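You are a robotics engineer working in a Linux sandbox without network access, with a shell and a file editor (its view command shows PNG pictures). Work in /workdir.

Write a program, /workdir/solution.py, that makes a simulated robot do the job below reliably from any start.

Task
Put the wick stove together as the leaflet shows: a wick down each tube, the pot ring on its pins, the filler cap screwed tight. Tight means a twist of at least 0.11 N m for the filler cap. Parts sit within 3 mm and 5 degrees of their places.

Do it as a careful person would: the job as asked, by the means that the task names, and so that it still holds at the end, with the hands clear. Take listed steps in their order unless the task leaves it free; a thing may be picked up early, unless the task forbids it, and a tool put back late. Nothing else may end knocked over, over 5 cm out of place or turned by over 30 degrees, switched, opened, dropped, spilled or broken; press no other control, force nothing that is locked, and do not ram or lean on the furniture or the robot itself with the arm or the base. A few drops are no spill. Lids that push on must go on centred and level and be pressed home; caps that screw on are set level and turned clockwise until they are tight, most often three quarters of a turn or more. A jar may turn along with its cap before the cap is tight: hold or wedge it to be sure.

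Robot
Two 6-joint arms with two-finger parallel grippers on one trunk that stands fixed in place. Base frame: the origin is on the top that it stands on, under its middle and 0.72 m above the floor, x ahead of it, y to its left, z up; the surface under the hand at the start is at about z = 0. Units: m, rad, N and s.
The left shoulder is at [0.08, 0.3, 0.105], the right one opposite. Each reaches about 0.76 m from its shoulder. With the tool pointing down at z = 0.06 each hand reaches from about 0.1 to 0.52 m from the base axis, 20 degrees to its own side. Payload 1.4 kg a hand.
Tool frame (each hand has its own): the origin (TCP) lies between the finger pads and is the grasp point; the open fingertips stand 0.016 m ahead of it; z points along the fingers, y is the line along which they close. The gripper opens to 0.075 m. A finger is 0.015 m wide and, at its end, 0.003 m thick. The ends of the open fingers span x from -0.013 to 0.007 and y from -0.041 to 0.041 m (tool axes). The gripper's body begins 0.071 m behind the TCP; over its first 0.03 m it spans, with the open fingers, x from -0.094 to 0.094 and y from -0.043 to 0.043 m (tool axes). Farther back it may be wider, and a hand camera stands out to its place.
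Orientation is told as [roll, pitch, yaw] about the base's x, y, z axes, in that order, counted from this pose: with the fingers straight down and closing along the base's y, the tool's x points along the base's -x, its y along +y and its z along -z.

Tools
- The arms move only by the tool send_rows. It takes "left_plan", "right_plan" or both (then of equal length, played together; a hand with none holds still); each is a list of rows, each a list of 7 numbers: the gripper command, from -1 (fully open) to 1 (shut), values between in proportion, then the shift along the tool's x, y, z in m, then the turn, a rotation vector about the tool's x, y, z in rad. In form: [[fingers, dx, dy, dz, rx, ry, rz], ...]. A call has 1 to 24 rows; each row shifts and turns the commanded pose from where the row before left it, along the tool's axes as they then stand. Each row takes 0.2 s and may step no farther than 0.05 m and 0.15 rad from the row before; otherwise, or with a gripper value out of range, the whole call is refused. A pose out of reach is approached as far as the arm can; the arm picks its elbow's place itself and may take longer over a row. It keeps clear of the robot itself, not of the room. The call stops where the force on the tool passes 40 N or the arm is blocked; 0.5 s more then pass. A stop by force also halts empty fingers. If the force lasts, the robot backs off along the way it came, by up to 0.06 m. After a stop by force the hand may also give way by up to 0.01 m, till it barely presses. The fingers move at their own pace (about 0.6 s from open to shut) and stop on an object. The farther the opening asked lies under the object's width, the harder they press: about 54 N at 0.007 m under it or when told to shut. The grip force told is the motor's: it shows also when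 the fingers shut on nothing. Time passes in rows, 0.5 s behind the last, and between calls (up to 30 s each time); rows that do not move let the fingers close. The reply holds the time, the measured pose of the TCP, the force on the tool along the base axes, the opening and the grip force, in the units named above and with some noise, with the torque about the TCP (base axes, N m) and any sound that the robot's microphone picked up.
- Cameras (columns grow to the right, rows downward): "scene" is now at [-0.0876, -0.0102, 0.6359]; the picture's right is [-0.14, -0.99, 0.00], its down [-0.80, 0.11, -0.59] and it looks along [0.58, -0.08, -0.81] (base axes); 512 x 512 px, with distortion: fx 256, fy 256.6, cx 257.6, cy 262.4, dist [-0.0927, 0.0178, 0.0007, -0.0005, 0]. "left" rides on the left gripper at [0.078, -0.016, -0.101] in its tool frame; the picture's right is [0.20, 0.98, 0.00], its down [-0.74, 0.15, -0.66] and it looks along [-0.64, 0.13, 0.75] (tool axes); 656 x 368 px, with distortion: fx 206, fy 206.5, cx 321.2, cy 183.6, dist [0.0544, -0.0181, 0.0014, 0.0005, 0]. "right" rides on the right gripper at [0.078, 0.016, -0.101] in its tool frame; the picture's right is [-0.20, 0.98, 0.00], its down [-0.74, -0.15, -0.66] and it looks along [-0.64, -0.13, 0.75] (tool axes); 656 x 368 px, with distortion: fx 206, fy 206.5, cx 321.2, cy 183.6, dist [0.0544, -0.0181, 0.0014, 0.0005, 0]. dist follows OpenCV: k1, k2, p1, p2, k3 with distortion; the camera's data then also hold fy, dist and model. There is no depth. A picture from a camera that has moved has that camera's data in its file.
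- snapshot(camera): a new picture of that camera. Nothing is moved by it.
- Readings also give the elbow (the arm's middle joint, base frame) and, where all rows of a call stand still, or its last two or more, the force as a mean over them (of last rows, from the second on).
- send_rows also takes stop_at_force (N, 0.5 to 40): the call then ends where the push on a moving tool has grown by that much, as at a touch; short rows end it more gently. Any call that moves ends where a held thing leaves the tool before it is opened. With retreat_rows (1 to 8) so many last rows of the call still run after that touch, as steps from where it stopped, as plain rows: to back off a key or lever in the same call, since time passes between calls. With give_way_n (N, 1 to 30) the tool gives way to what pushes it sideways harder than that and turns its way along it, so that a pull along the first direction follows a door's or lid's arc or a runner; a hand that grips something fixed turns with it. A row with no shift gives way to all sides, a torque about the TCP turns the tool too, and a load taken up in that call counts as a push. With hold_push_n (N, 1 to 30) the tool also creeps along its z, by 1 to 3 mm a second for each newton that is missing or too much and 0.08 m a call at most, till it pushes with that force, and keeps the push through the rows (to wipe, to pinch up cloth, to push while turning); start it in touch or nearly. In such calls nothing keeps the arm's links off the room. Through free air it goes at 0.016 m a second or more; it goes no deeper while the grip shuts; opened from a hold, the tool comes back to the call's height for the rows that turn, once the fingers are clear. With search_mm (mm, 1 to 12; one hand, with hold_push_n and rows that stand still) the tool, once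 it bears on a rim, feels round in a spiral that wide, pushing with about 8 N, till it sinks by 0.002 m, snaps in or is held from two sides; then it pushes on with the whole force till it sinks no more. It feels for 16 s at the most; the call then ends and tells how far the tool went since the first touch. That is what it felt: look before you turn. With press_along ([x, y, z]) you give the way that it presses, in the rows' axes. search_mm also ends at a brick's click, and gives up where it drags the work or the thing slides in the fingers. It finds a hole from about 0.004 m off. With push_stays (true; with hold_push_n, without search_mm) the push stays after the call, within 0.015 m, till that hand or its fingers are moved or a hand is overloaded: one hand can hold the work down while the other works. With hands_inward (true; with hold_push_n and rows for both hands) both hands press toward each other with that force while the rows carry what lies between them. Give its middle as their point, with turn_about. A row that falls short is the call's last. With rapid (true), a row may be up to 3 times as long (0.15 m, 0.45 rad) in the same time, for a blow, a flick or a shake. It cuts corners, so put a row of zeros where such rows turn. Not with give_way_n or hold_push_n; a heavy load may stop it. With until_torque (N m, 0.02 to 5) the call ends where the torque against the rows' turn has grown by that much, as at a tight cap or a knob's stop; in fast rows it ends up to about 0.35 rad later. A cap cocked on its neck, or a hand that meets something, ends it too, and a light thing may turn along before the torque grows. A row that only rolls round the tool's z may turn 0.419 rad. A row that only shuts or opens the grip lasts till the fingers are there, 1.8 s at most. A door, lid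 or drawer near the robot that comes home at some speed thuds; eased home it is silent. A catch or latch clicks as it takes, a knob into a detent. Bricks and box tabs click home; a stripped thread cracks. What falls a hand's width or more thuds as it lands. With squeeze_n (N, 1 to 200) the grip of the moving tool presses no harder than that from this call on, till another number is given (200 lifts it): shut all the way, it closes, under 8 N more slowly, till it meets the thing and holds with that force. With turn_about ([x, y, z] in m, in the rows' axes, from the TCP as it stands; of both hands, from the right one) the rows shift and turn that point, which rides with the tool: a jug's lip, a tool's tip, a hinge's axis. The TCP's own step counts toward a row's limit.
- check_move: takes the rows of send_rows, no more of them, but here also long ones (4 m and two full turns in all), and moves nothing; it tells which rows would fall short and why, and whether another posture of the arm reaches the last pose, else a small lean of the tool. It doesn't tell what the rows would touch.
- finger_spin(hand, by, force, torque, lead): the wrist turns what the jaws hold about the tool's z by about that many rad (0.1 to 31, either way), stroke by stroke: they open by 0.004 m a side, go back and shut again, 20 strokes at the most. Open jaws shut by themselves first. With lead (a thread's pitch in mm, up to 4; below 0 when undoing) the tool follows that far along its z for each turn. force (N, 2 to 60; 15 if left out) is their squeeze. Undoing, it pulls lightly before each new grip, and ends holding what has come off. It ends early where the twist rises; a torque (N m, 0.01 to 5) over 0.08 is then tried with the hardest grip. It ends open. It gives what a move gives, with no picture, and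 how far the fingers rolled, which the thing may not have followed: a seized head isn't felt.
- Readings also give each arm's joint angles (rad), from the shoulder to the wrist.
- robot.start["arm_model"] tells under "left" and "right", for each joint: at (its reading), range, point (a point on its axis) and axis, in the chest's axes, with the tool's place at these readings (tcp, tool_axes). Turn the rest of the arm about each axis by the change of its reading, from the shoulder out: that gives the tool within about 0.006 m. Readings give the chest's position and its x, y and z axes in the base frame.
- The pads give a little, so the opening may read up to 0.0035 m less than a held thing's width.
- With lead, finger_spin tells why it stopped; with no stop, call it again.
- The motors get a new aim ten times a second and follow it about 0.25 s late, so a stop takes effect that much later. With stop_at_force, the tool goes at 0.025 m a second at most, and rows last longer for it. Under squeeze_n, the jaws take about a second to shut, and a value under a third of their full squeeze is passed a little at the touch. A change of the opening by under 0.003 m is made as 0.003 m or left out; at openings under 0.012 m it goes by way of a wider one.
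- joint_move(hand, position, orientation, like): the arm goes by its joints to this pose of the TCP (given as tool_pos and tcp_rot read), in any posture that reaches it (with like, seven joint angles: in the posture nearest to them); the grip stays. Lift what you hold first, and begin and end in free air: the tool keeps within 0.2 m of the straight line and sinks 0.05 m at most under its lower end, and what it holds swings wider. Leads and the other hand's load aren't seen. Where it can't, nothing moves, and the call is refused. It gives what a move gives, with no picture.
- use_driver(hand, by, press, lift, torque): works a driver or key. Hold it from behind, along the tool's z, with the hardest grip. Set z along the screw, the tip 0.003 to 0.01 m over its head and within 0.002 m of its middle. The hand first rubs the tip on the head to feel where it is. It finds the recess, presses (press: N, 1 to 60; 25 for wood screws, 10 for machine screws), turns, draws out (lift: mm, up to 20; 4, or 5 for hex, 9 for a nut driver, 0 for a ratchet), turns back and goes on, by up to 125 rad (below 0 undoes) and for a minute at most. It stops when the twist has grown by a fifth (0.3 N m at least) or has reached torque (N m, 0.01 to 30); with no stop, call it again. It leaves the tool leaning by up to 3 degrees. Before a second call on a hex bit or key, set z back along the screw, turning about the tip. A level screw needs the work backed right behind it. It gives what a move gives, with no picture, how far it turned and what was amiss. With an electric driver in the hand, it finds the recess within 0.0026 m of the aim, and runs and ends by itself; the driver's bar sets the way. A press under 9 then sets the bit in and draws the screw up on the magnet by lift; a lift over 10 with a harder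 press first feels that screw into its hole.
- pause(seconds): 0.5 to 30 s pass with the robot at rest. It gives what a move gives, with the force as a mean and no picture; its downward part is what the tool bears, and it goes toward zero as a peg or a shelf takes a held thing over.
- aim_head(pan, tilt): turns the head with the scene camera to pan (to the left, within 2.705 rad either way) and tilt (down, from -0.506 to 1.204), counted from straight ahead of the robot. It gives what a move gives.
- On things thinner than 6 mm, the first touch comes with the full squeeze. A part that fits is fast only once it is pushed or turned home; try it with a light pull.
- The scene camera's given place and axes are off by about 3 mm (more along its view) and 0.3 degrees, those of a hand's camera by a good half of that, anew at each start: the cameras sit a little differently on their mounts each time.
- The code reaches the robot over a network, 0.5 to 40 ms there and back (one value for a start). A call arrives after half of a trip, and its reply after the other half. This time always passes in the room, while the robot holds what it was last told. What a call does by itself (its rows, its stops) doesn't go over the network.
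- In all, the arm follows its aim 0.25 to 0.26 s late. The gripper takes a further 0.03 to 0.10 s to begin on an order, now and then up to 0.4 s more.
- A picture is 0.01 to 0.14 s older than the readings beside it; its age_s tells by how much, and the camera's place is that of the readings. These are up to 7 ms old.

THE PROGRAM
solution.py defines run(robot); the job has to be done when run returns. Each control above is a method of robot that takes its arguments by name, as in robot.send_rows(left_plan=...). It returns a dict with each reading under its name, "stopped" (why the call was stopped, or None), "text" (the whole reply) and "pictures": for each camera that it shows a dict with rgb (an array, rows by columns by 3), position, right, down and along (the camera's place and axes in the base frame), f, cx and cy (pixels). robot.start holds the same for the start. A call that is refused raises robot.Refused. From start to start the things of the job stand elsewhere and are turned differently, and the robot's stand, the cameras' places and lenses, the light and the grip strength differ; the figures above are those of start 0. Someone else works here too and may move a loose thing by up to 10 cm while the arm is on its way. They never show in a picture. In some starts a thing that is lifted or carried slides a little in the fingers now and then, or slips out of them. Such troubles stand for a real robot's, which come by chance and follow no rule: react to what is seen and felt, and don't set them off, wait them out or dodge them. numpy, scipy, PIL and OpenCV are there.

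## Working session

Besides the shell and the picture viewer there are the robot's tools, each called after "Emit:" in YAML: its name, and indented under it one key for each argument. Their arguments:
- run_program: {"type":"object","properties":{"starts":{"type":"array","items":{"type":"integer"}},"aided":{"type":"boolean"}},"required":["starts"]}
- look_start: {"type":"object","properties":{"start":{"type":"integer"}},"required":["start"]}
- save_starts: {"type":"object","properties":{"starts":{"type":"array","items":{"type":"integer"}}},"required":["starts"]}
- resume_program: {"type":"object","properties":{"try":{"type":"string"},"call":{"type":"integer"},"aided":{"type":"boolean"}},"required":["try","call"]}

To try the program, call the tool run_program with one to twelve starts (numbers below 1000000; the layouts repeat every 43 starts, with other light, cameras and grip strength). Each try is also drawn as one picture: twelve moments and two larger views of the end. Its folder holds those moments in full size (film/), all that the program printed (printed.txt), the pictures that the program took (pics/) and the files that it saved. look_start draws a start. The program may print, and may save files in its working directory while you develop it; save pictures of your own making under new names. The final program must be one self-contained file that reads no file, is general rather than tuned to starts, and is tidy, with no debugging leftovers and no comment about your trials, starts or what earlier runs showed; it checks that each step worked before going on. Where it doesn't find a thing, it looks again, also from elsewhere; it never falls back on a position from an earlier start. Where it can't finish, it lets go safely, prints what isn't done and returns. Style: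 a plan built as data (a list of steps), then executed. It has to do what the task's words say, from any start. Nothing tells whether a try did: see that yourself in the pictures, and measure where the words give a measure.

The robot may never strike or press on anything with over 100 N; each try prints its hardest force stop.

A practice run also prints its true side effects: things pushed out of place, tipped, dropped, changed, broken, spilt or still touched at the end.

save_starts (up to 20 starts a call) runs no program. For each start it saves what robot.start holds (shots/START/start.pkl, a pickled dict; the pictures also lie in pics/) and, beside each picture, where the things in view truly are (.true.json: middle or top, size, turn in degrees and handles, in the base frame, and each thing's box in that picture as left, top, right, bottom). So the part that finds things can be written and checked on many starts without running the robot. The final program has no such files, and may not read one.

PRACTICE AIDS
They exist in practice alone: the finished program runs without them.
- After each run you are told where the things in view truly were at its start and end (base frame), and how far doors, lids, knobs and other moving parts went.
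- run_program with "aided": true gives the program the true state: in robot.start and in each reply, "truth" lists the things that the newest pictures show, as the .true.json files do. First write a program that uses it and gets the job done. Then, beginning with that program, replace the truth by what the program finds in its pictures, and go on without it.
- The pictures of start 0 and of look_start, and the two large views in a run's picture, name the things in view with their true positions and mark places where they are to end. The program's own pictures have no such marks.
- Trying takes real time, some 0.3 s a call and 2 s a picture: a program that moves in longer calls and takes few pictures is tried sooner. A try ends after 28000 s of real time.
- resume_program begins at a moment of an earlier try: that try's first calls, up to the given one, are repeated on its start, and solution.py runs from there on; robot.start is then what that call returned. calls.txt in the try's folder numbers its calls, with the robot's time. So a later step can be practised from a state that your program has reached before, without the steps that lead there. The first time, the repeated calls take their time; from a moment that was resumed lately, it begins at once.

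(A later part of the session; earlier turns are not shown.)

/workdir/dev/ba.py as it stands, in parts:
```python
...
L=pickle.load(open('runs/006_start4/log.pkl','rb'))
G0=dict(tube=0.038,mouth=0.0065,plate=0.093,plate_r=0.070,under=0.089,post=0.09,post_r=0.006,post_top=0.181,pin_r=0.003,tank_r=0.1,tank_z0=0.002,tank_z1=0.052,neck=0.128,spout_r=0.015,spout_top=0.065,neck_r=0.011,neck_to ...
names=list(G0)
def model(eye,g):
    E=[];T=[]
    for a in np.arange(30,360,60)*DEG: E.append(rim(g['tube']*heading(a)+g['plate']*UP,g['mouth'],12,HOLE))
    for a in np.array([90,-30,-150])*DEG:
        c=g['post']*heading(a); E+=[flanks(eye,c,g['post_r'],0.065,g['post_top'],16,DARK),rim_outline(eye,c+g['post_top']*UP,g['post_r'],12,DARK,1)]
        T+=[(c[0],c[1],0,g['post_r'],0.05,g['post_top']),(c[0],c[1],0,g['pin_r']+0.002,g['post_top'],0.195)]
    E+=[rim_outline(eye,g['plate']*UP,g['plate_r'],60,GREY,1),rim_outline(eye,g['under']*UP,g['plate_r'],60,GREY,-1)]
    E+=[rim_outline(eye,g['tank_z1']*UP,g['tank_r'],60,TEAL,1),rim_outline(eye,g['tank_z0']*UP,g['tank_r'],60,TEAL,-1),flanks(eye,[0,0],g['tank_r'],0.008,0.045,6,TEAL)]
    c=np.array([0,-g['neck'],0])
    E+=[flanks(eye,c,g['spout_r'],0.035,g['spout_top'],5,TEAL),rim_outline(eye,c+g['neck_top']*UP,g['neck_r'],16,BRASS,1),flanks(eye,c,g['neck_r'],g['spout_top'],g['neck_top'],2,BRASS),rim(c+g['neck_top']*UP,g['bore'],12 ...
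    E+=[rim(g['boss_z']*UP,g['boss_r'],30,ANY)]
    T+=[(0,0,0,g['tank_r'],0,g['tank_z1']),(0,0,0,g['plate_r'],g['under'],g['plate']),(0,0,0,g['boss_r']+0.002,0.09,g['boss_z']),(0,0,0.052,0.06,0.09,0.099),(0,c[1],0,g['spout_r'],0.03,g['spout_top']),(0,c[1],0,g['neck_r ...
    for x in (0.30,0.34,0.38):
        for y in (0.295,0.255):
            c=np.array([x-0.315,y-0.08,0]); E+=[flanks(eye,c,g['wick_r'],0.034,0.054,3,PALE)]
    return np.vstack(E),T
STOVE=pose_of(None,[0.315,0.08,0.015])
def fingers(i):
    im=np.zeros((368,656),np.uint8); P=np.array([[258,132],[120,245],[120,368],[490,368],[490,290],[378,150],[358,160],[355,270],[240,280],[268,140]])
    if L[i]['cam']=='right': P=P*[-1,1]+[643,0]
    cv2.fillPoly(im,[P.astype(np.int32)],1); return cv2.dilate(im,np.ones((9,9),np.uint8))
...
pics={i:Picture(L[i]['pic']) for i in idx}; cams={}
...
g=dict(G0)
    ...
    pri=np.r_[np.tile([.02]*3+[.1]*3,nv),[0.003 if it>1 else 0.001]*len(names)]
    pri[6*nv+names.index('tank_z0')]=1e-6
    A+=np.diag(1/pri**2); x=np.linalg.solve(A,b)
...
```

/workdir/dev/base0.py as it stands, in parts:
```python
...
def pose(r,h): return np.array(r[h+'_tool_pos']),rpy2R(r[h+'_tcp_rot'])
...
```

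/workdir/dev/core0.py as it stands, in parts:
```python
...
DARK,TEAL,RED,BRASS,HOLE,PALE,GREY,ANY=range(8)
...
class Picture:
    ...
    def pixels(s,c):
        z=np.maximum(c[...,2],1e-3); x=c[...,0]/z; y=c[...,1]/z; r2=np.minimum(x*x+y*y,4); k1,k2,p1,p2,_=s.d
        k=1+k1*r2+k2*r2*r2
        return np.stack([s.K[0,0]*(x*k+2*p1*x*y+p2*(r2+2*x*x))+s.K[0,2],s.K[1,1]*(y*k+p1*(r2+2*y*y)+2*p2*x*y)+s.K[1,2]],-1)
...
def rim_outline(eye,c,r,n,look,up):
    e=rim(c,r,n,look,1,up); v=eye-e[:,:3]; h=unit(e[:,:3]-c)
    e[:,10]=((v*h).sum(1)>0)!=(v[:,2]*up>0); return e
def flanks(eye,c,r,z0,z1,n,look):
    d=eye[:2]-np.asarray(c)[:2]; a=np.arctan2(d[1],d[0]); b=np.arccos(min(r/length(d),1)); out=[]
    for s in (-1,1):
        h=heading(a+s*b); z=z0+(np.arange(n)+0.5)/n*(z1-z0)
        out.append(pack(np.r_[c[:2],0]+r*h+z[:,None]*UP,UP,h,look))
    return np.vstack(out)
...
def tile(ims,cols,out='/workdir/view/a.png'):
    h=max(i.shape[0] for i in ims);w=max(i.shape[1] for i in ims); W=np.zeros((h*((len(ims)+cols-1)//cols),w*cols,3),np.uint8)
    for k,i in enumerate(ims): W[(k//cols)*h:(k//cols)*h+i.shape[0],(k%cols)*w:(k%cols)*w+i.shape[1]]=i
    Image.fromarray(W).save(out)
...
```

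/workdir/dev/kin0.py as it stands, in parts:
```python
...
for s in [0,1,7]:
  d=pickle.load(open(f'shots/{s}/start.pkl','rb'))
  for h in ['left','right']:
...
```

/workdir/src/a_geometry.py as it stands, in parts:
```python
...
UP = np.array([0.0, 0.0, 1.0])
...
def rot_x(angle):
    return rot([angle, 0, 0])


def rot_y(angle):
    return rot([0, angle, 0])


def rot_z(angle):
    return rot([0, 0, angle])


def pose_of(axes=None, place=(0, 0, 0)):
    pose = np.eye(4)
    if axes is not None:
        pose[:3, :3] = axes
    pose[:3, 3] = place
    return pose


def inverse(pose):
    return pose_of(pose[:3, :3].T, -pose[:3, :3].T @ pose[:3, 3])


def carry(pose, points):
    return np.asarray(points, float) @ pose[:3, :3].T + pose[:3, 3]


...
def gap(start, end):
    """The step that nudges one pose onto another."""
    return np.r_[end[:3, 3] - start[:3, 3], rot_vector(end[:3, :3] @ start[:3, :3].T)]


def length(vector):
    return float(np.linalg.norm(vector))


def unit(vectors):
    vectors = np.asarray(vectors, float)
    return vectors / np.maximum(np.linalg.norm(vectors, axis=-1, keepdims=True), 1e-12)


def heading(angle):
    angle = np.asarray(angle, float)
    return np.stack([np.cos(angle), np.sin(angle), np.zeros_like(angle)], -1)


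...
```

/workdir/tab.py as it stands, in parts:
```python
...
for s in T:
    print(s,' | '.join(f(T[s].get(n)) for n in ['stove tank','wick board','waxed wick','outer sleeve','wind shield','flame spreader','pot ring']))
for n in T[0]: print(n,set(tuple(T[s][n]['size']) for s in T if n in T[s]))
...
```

View /workdir/view/a.png

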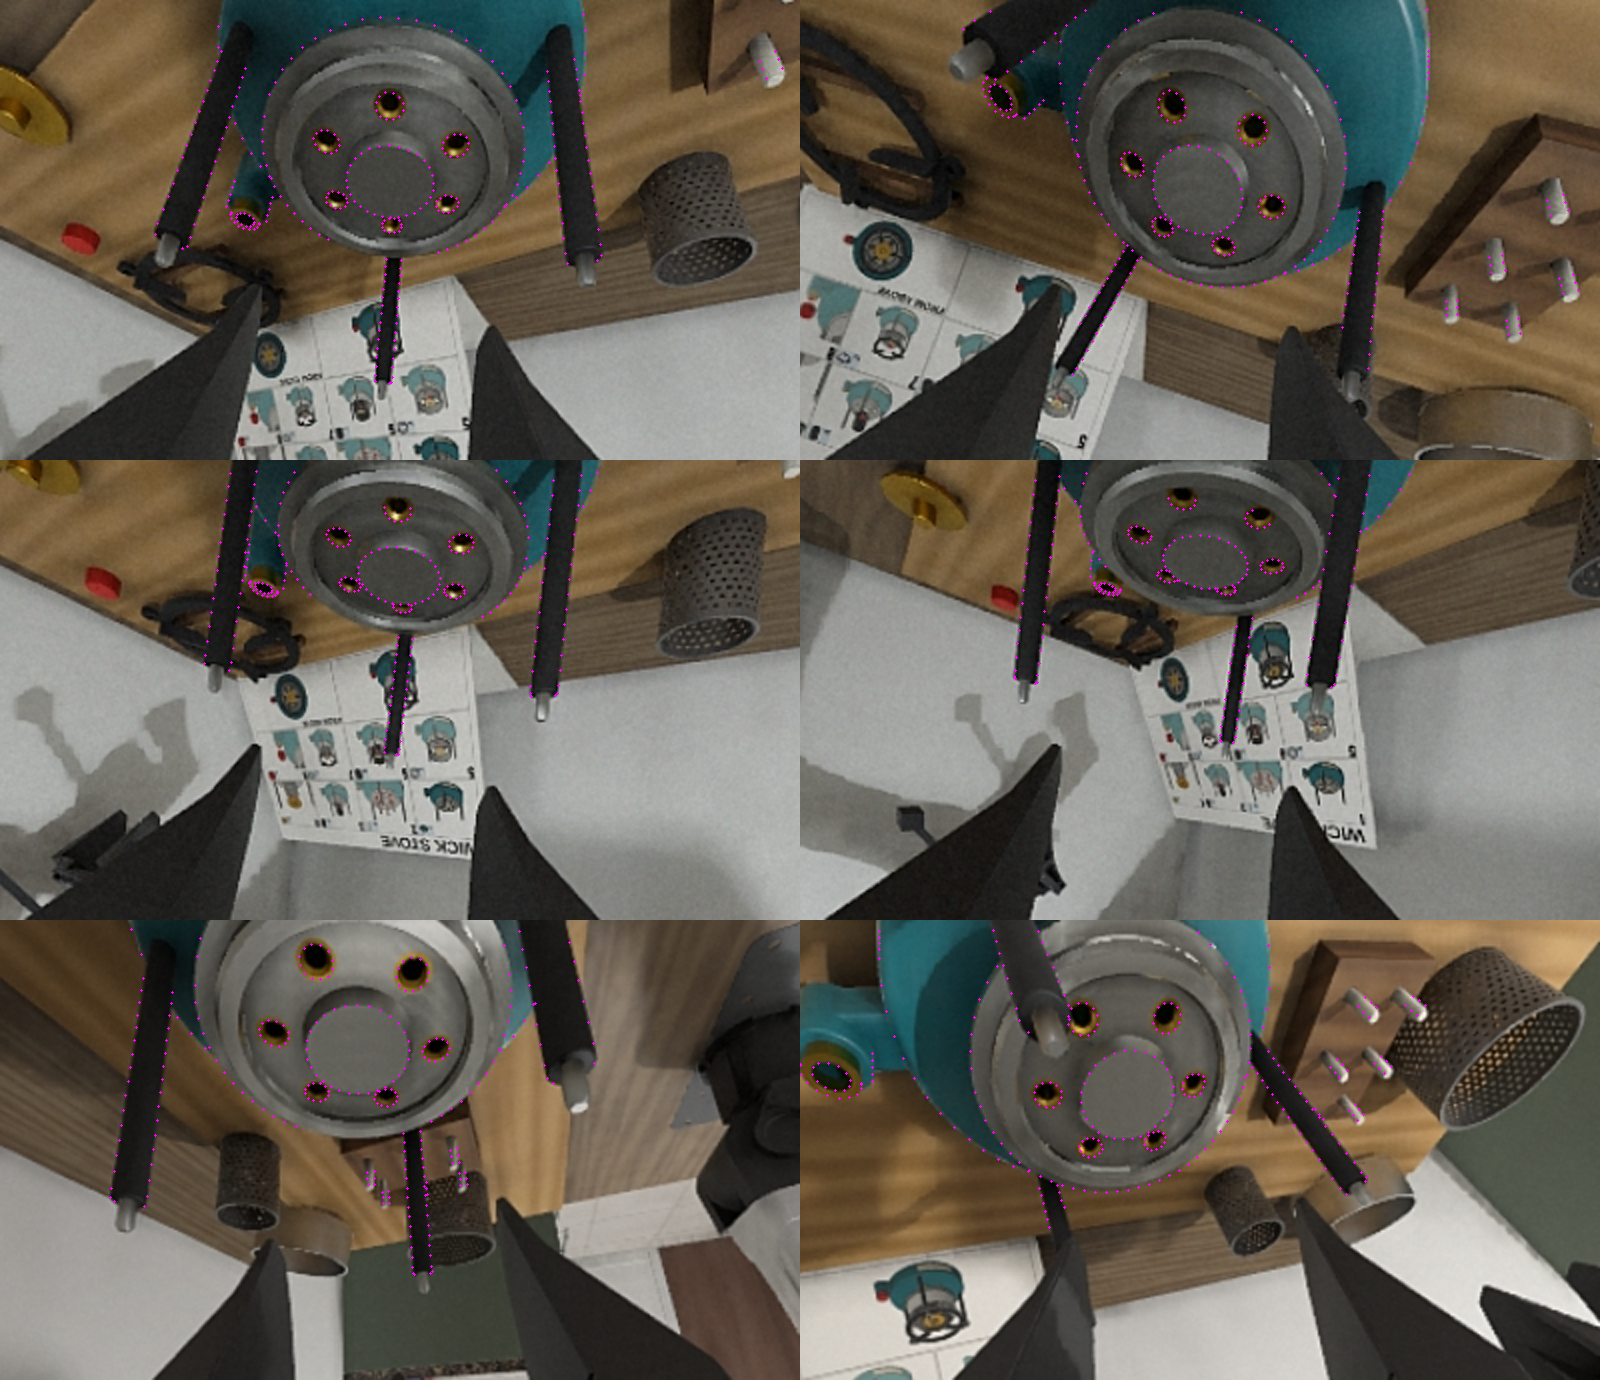

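```bash
cd /workdir; python3 - <<'E'
s=open('dev/ba.py').read()
s=s.replace("E+=[flanks(eye,c,g['wick_r'],0.034,0.054,3,PALE)]","E+=[flanks(eye,c,g['wick_r'],0.034,0.054,3,PALE),rim_outline(eye,c+g['wick_z']*UP,g['wick_r']-0.0003,8,PALE,1)]")
s=s.replace("pri[6*nv+names.index('tank_z0')]=1e-6","pri[6*nv+names.index('wick_z')]=1e-6; pri[6*nv+names.index('post')]=1e-6")
s=s.replace("rim_outline(eye,c+g['post_top']*UP,g['post_r'],12,DARK,1)]","rim_outline(eye,c+g['post_top']*UP,g['post_r'],12,DARK,1),flanks(eye,c,g['pin_r'],0.183,0.188,3,ANY),rim_outline(eye,c+g['pin_top']*UP,g['tip_r'],8,ANY,1)]")
s=s.replace("g['pin_r']+0.002,g['post_top'],0.195)","g['pin_r'],g['post_top'],0.190)")
s=s.replace("spout_z0=0.03)","pin_top=0.192,tip_r=0.002)").replace("plate=0.093","plate=0.091").replace("under=0.089","under=0.085").replace("post_top=0.181","post_top=0.179").replace("tank_z1=0.052","tank_z1=0.046").replace("neck_top=0.073","neck_top=0.069").replace("boss_z=0.101","boss_z=0.098").replace("spout_top=0.065","spout_top=0.06").replace("tank_r=0.1,","tank_r=0.1015,").replace("wick_r=0.004","wick_r=0.0035")
s+='''
def sweep(rs,zs,centre=(0,0),n=72):
    acc=np.zeros((len(zs),len(rs))); cnt=0
    for i in idx:
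        T=inverse(cams[i])@STOVE; p=pics[i]; lg=np.log(p.rgb+8)
        gx=cv2.Sobel(lg,5,1,0);gy=cv2.Sobel(lg,5,0,1); m=np.minimum(np.sqrt((gx**2+gy**2).sum(-1)),3)*(fingers(i)==0)
        for a in np.arange(n)*2*np.pi/n:
            X=np.r_[centre,0]+rs[None,:,None]*heading(a)+zs[:,None,None]*UP; uv=p.pixels(carry(T,X)).astype(np.float32)
            acc+=cv2.remap(m,uv[...,0],uv[...,1],cv2.INTER_LINEAR)
    acc=(acc-acc.min())/(acc.max()-acc.min()); im=cv2.cvtColor((acc[::-1]**1.5*255).astype(np.uint8),cv2.COLOR_GRAY2RGB); im=cv2.resize(im,None,fx=4,fy=4)
    for r in np.arange(np.ceil(rs[0]/0.005),rs[-1]/0.005)*0.005: u=int((r-rs[0])/(rs[1]-rs[0])*4+2); im[::5,u]=(255,0,0); cv2.putText(im,f'{r*1000:.0f}',(u,12),0,0.45,(255,255,0))
    for z in np.arange(np.ceil(zs[0]/0.005),zs[-1]/0.005)*0.005: u=int((zs[-1]-z)/(zs[1]-zs[0])*4+2); im[u,::5]=(255,0,0); cv2.putText(im,f'{z*1000:.0f}',(0,u),0,0.45,(255,255,0))
    return im
a=sweep(np.arange(0.015,0.08,0.0002),np.arange(0.078,0.108,0.0002))
b=sweep(np.arange(0.0,0.02,0.0002),np.arange(0.05,0.08,0.0002),(0,-g['neck']),24)
c=sweep(np.arange(0.0,0.012,0.0002),np.arange(0.078,0.108,0.0002),g['tube']*heading(150*DEG)[:2],24)
d=sweep(np.arange(0.0,0.012,0.0002),np.arange(0.17,0.2,0.0002),0.09*heading(210*DEG)[:2],24)
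tile([a,np.hstack([b,c,d])],1)
'''
open('dev/ba.py','w').write(s)
E
python3 dev/ba.py | sed -n 8,9p
```

```text
7 4872 0.419997147204234
{'tube': '38.70+-0.03', 'mouth': '6.61+-0.02', 'plate': '91.11+-0.12', 'plate_r': '70.56+-0.03', 'under': '84.81+-0.17', 'post': '90.00+-0.00', 'post_r': '5.81+-0.01', 'post_top': '179.63+-0.13', 'pin_r': '2.97+-0.03', 'tank_r': '101.86+-0.07', 'tank_z0': '12.04+-1.95', 'tank_z1': '45.97+-0.19', 'neck': '127.71+-0.10', 'spout_r': '14.12+-0.08', 'spout_top': '60.00+-3.00', 'neck_r': '10.24+-0.08', 'neck_top': '69.05+-0.18', 'bore': '6.52+-0.07', 'boss_r': '24.24+-0.03', 'boss_z': '98.44+-0.12', 'wick_z': '58.00+-0.00', 'wick_r': '3.59+-0.04', 'pin_top': '191.84+-0.15', 'tip_r': '1.97+-0.08'}
```

View /workdir/view/a.png

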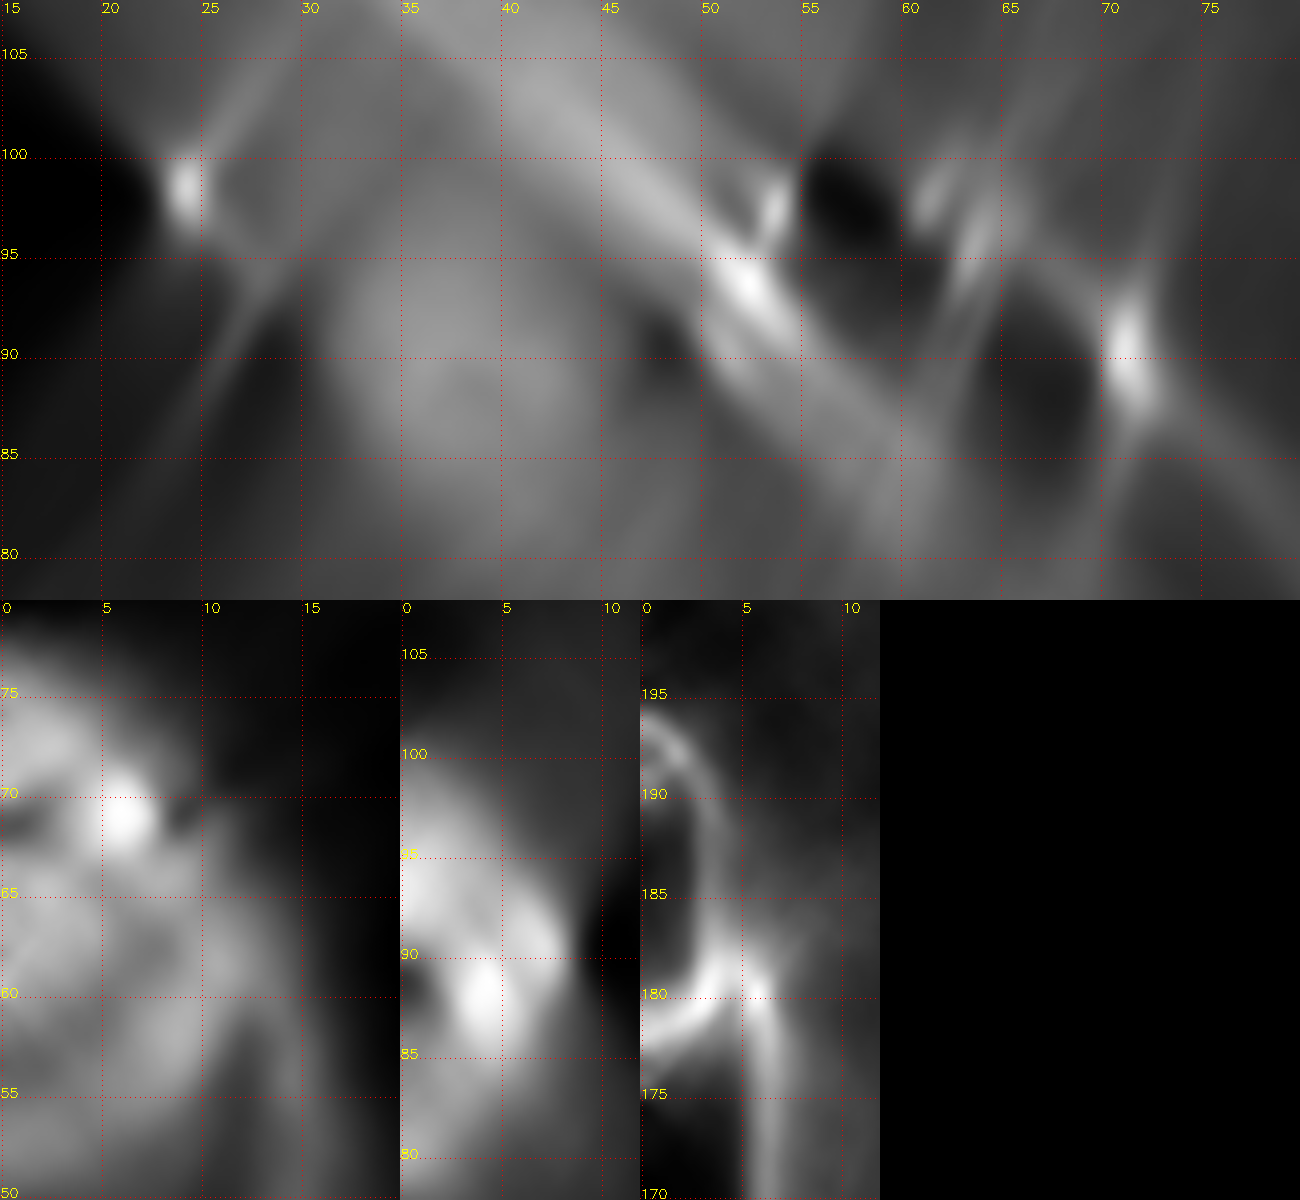

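```bash
cd /workdir; cat > dev/t.py <<'E'
from core0 import *
import json
def top(s,z=0.0,sc=1000,rng=(-0.45,0.40,-0.65,0.65)):
    d=pickle.load(open(f'shots/{s}/start.pkl','rb')); p=Picture(d['pictures']['scene'])
    b=[o for o in json.load(open(f'shots/{s}/pics/000_scene.true.json'))['things'] if o['name']=='wick board'][0]['centre']
    x=np.arange(rng[1],rng[0],-1/sc); y=np.arange(rng[3],rng[2],-1/sc); X,Y=np.meshgrid(x,y,indexing='ij')
    uv=p.pixels(carry(inverse(p.told),np.stack([X+b[0],Y+b[1],0*X+z],-1))).astype(np.float32)
    im=cv2.remap(p.raw,uv[...,0],uv[...,1],cv2.INTER_CUBIC)
    for v in np.arange(-0.4,0.41,0.1): u=min(int((rng[1]-v)*sc),im.shape[0]-1); im[u,::6]=(255,0,0); cv2.putText(im,f'{v:.1f}',(0,u+4),0,0.45,(255,255,0))
    for v in np.arange(-0.6,0.61,0.1): u=int((rng[3]-v)*sc); im[::6,u]=(255,0,0); cv2.putText(im,f'{v:.1f}',(u,12),0,0.45,(255,255,0))
    return im
tile([top(7),top(11)],1)
E
python3 dev/t.py
```

```text
(no output)
```

View /workdir/view/a.png

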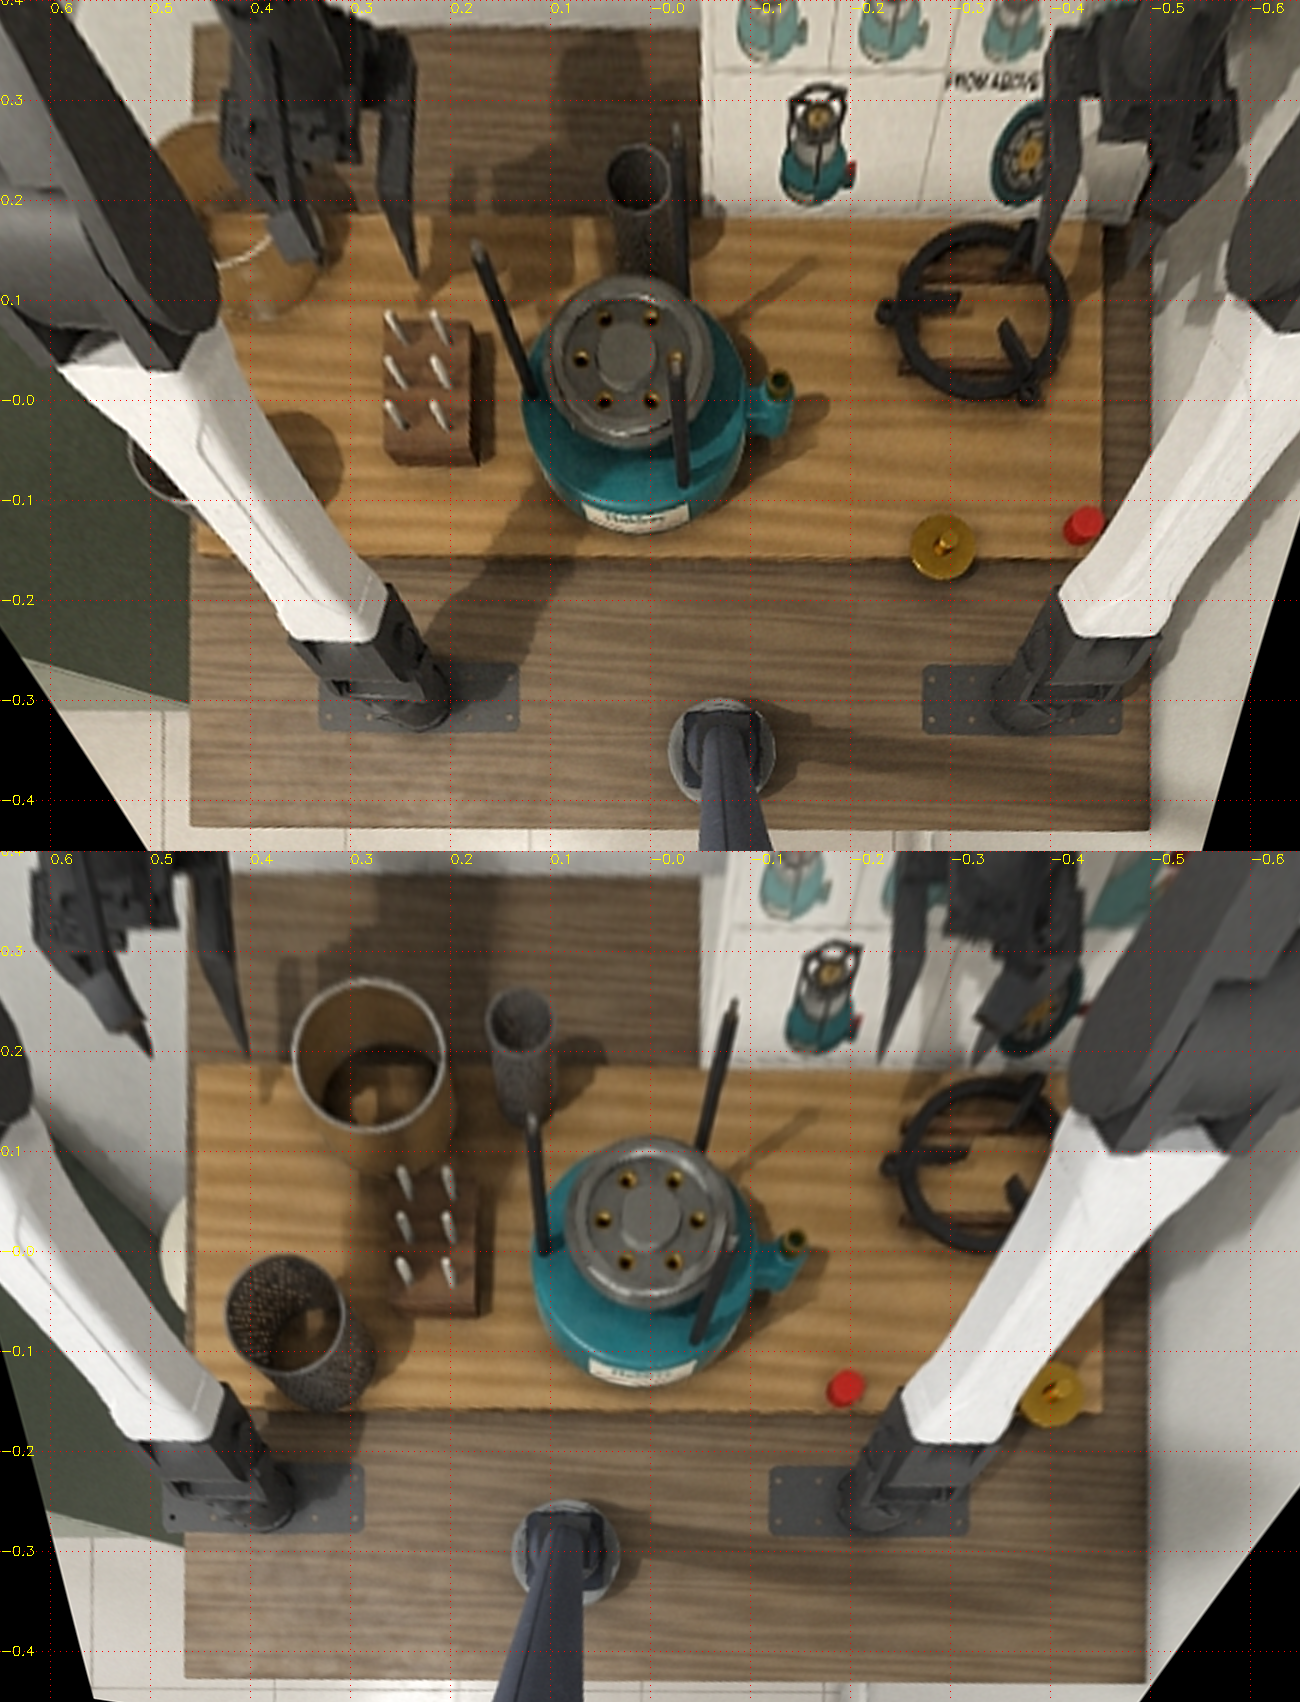

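```bash
cd /workdir; cat > src/d_arm.py <<'E'
# ======================================================================================
# The arms: kinematics and the room that they take up.
# ======================================================================================

SIDES = {"left": 1.0, "right": -1.0}
TOOL_DOWN = np.diag([-1.0, 1.0, -1.0])
JOINT_RANGE = np.array([[-2.583, 3.019], [-1.536, 2.059], [0.035, 3.054],
                        [-1.536, 1.536], [0.035, 3.107], [-2.059, 2.059]])
UPPER_ARM, FOREARM, WRIST_DROP = 0.264, np.array([0.245, 0.0, 0.06]), 0.074
TCP_FROM_WRIST = np.array([0.044, 0.0, 0.1663])
FULL_OPENING = 0.075


def arm_foot(side):
    return np.array([0.06, 0.3 * SIDES[side], 0.105])


def tool_axes(yaw, lean, roll=0.0):
    """Fingers leaning from straight down toward the heading yaw, rolled about their length."""
    return rot_z(yaw) @ rot_y(-lean) @ rot_z(roll) @ TOOL_DOWN


def links(side, joints):
    """The shoulder, elbow, forearm end and wrist, the six joints' axes, and the tool's pose."""
    sign = SIDES[side]
    plane = rot_z(-sign * joints[0])
    shoulder = arm_foot(side) + 0.02 * plane[:, 0]
    elbow = shoulder + plane @ rot_y(joints[1]) @ (UPPER_ARM * UP)
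    end = elbow + plane @ rot_y(joints[1] + joints[2] - np.pi / 2) @ FOREARM
    pitched = plane @ rot_y(joints[1] + joints[2] + joints[3] - np.pi)
    wrist = end - WRIST_DROP * pitched[:, 2]
    axes = pitched @ rot_x(sign * (joints[4] - np.pi / 2)) @ rot_z(sign * joints[5]) @ TOOL_DOWN
    joint_axes = np.array([-sign * UP, plane[:, 1], plane[:, 1], plane[:, 1],
                           sign * pitched[:, 0], -sign * axes[:, 2]])
    return np.array([shoulder, elbow, end, wrist]), joint_axes, pose_of(axes, wrist + axes @ TCP_FROM_WRIST)


def tool_at(side, joints):
    return links(side, joints)[2]


def joints_for(side, tool):
    """The joint angles that give a tool pose, or None where it is out of reach."""
    sign = SIDES[side]
    wrist = tool[:3, 3] - tool[:3, :3] @ TCP_FROM_WRIST - arm_foot(side)
    bearing = np.arctan2(wrist[1], wrist[0])
    rest = rot_z(-bearing) @ tool[:3, :3] @ TOOL_DOWN
    pitch = np.arctan2(rest[0, 2], rest[2, 2])
    out = np.hypot(wrist[0], wrist[1]) - 0.02 + WRIST_DROP * np.sin(pitch)
    up = wrist[2] + WRIST_DROP * np.cos(pitch)
    span = np.hypot(out, up)
    cosine = (UPPER_ARM ** 2 + span ** 2 - FOREARM @ FOREARM) / (2 * UPPER_ARM * span)
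    if abs(cosine) > 1:
        return None
    shoulder = np.arctan2(out, up) - np.arccos(cosine)
    rise = np.arctan2(up - UPPER_ARM * np.cos(shoulder), out - UPPER_ARM * np.sin(shoulder))
    elbow = np.arctan2(FOREARM[2], FOREARM[0]) - rise - shoulder + np.pi / 2
    return np.array([-sign * bearing, shoulder, elbow, pitch - shoulder - elbow + np.pi,
                     np.pi / 2 - sign * np.arcsin(np.clip(rest[1, 2], -1, 1)),
                     sign * np.arctan2(rest[1, 0], rest[1, 1])])


def joint_room(joints):
    """How far the nearest joint is from its end; below zero if the pose can't be taken."""
    if joints is None:
        return -1.0
    return float(min((joints - JOINT_RANGE[:, 0]).min(), (JOINT_RANGE[:, 1] - joints).min()))


def finger_section(z):
    """A finger's span in the tool's x, and its thickness, at a place along the tool's z."""
    back = np.interp(z, [-0.07, -0.06, 0.012, 0.019], [-0.088, -0.07, -0.012, -0.005])
    front = np.interp(z, [-0.07, 0.012, 0.019], [0.009, 0.007, 0.004])
    return back, front, np.interp(z, [-0.052, -0.01, 0.019], [0.025, 0.007, 0.003])


def _finger_balls():
    balls = []
    for z in (0.0165, 0.012, 0.006, 0.0, -0.007, -0.014, -0.022, -0.031, -0.042, -0.056):
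        back, front, thick = finger_section(z)
        count = int(np.ceil((front - back - thick) / max(0.005, 0.7 * thick))) + 1
        balls += [(x, thick / 2, z, thick / 2) for x in np.linspace(back + thick / 2, front - thick / 2, count)]
    return np.array(balls)


def _palm_balls(side):
    balls = [(x, y, -0.08, 0.013) for x in np.linspace(-0.083, -0.003, 5) for y in (-0.032, -0.011, 0.011, 0.032)]
    balls += [(-0.044, 0, z, 0.035) for z in (-0.115, -0.14, -0.165, -0.19)]
    camera = np.array([0.086, -0.018 * SIDES[side], -0.11])
    balls += [(*(camera + share * (np.array([-0.012, 0, -0.125]) - camera)), 0.008) for share in (0.25, 0.4, 0.55, 0.7, 0.85)]
    return np.array(balls + [(*camera, 0.02)])


FINGER_BALLS = _finger_balls()
PALM_BALLS = {side: _palm_balls(side) for side in SIDES}


def finger_balls(opening):
    one = FINGER_BALLS + [0, opening / 2, 0, 0]
    return np.vstack([one, one * [1, -1, 1, 1]])


def carry_balls(pose, balls):
    return np.c_[carry(pose, balls[:, :3]), balls[:, 3]]


def link_balls(side, joints):
    """Balls (x, y, z, radius) along the upper arm, and along the forearm and wrist."""
    (shoulder, elbow, end, wrist), joint_axes, _ = links(side, joints)
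    share = np.linspace(0, 1, 7)[:, None]
    upper = np.c_[shoulder + share * (elbow - shoulder), [0.05, 0.04, 0.036, 0.036, 0.038, 0.045, 0.052]]
    knee = elbow + 0.06 * unit(np.cross(end - elbow, joint_axes[1]))
    fore = np.c_[knee + share * (end - knee), [0.05, 0.04, 0.034, 0.032, 0.032, 0.036, 0.042]]
    return upper, np.vstack([fore, np.r_[wrist + 0.055 * SIDES[side] * joint_axes[4], 0.038]])
E
cat > dev/t.py <<'E'
exec(open('/workdir/src/a_geometry.py').read()); exec(open('/workdir/src/d_arm.py').read())
import time
q=np.array([0.3,0.4,1.2,0.9,1.3,0.5])
for s in SIDES:
    T=tool_at(s,q); print(np.abs(joints_for(s,T)-q).max())
    P,A,T=links(s,q)
    for j in range(6):
        d=gap(T,tool_at(s,q+1e-6*np.eye(6)[j]))/1e-6; print(np.abs(d[3:]-A[j]).max().round(6),end=' ')
print(len(FINGER_BALLS)); print(link_balls('left',np.array([0,0,1.57,1.57,1.57,0])))
t=time.time()
for i in range(1000): joints_for('left',T); 
print(time.time()-t);t=time.time()
for i in range(1000): link_balls('left',q)
print(time.time()-t)
E
python3 dev/t.py
```

```text
6.661338147750939e-16
0.0 0.0 0.0 0.0 0.0 0.0 6.661338147750939e-16
0.0 0.0 0.0 0.0 0.0 0.0 52
(array([[0.08 , 0.3  , 0.105, 0.05 ],
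       [0.08 , 0.3  , 0.149, 0.04 ],
       [0.08 , 0.3  , 0.193, 0.036],
       [0.08 , 0.3  , 0.237, 0.036],
       [0.08 , 0.3  , 0.281, 0.038],
       [0.08 , 0.3  , 0.325, 0.045],
       [0.08 , 0.3  , 0.369, 0.052]]), array([[0.06568147, 0.3       , 0.42726645, 0.05      ],
       [0.10889325, 0.3       , 0.42758789, 0.04      ],
       [0.15210503, 0.3       , 0.42790933, 0.034     ],
       [0.19531681, 0.3       , 0.42823077, 0.032     ],
       [0.23852859, 0.3       , 0.42855221, 0.032     ],
       [0.28174036, 0.3       , 0.42887364, 0.036     ],
       [0.32495214, 0.3       , 0.42919508, 0.042     ],
       [0.38006993, 0.3       , 0.35528277, 0.038     ]]))
0.019473791122436523
0.12302327156066895
```

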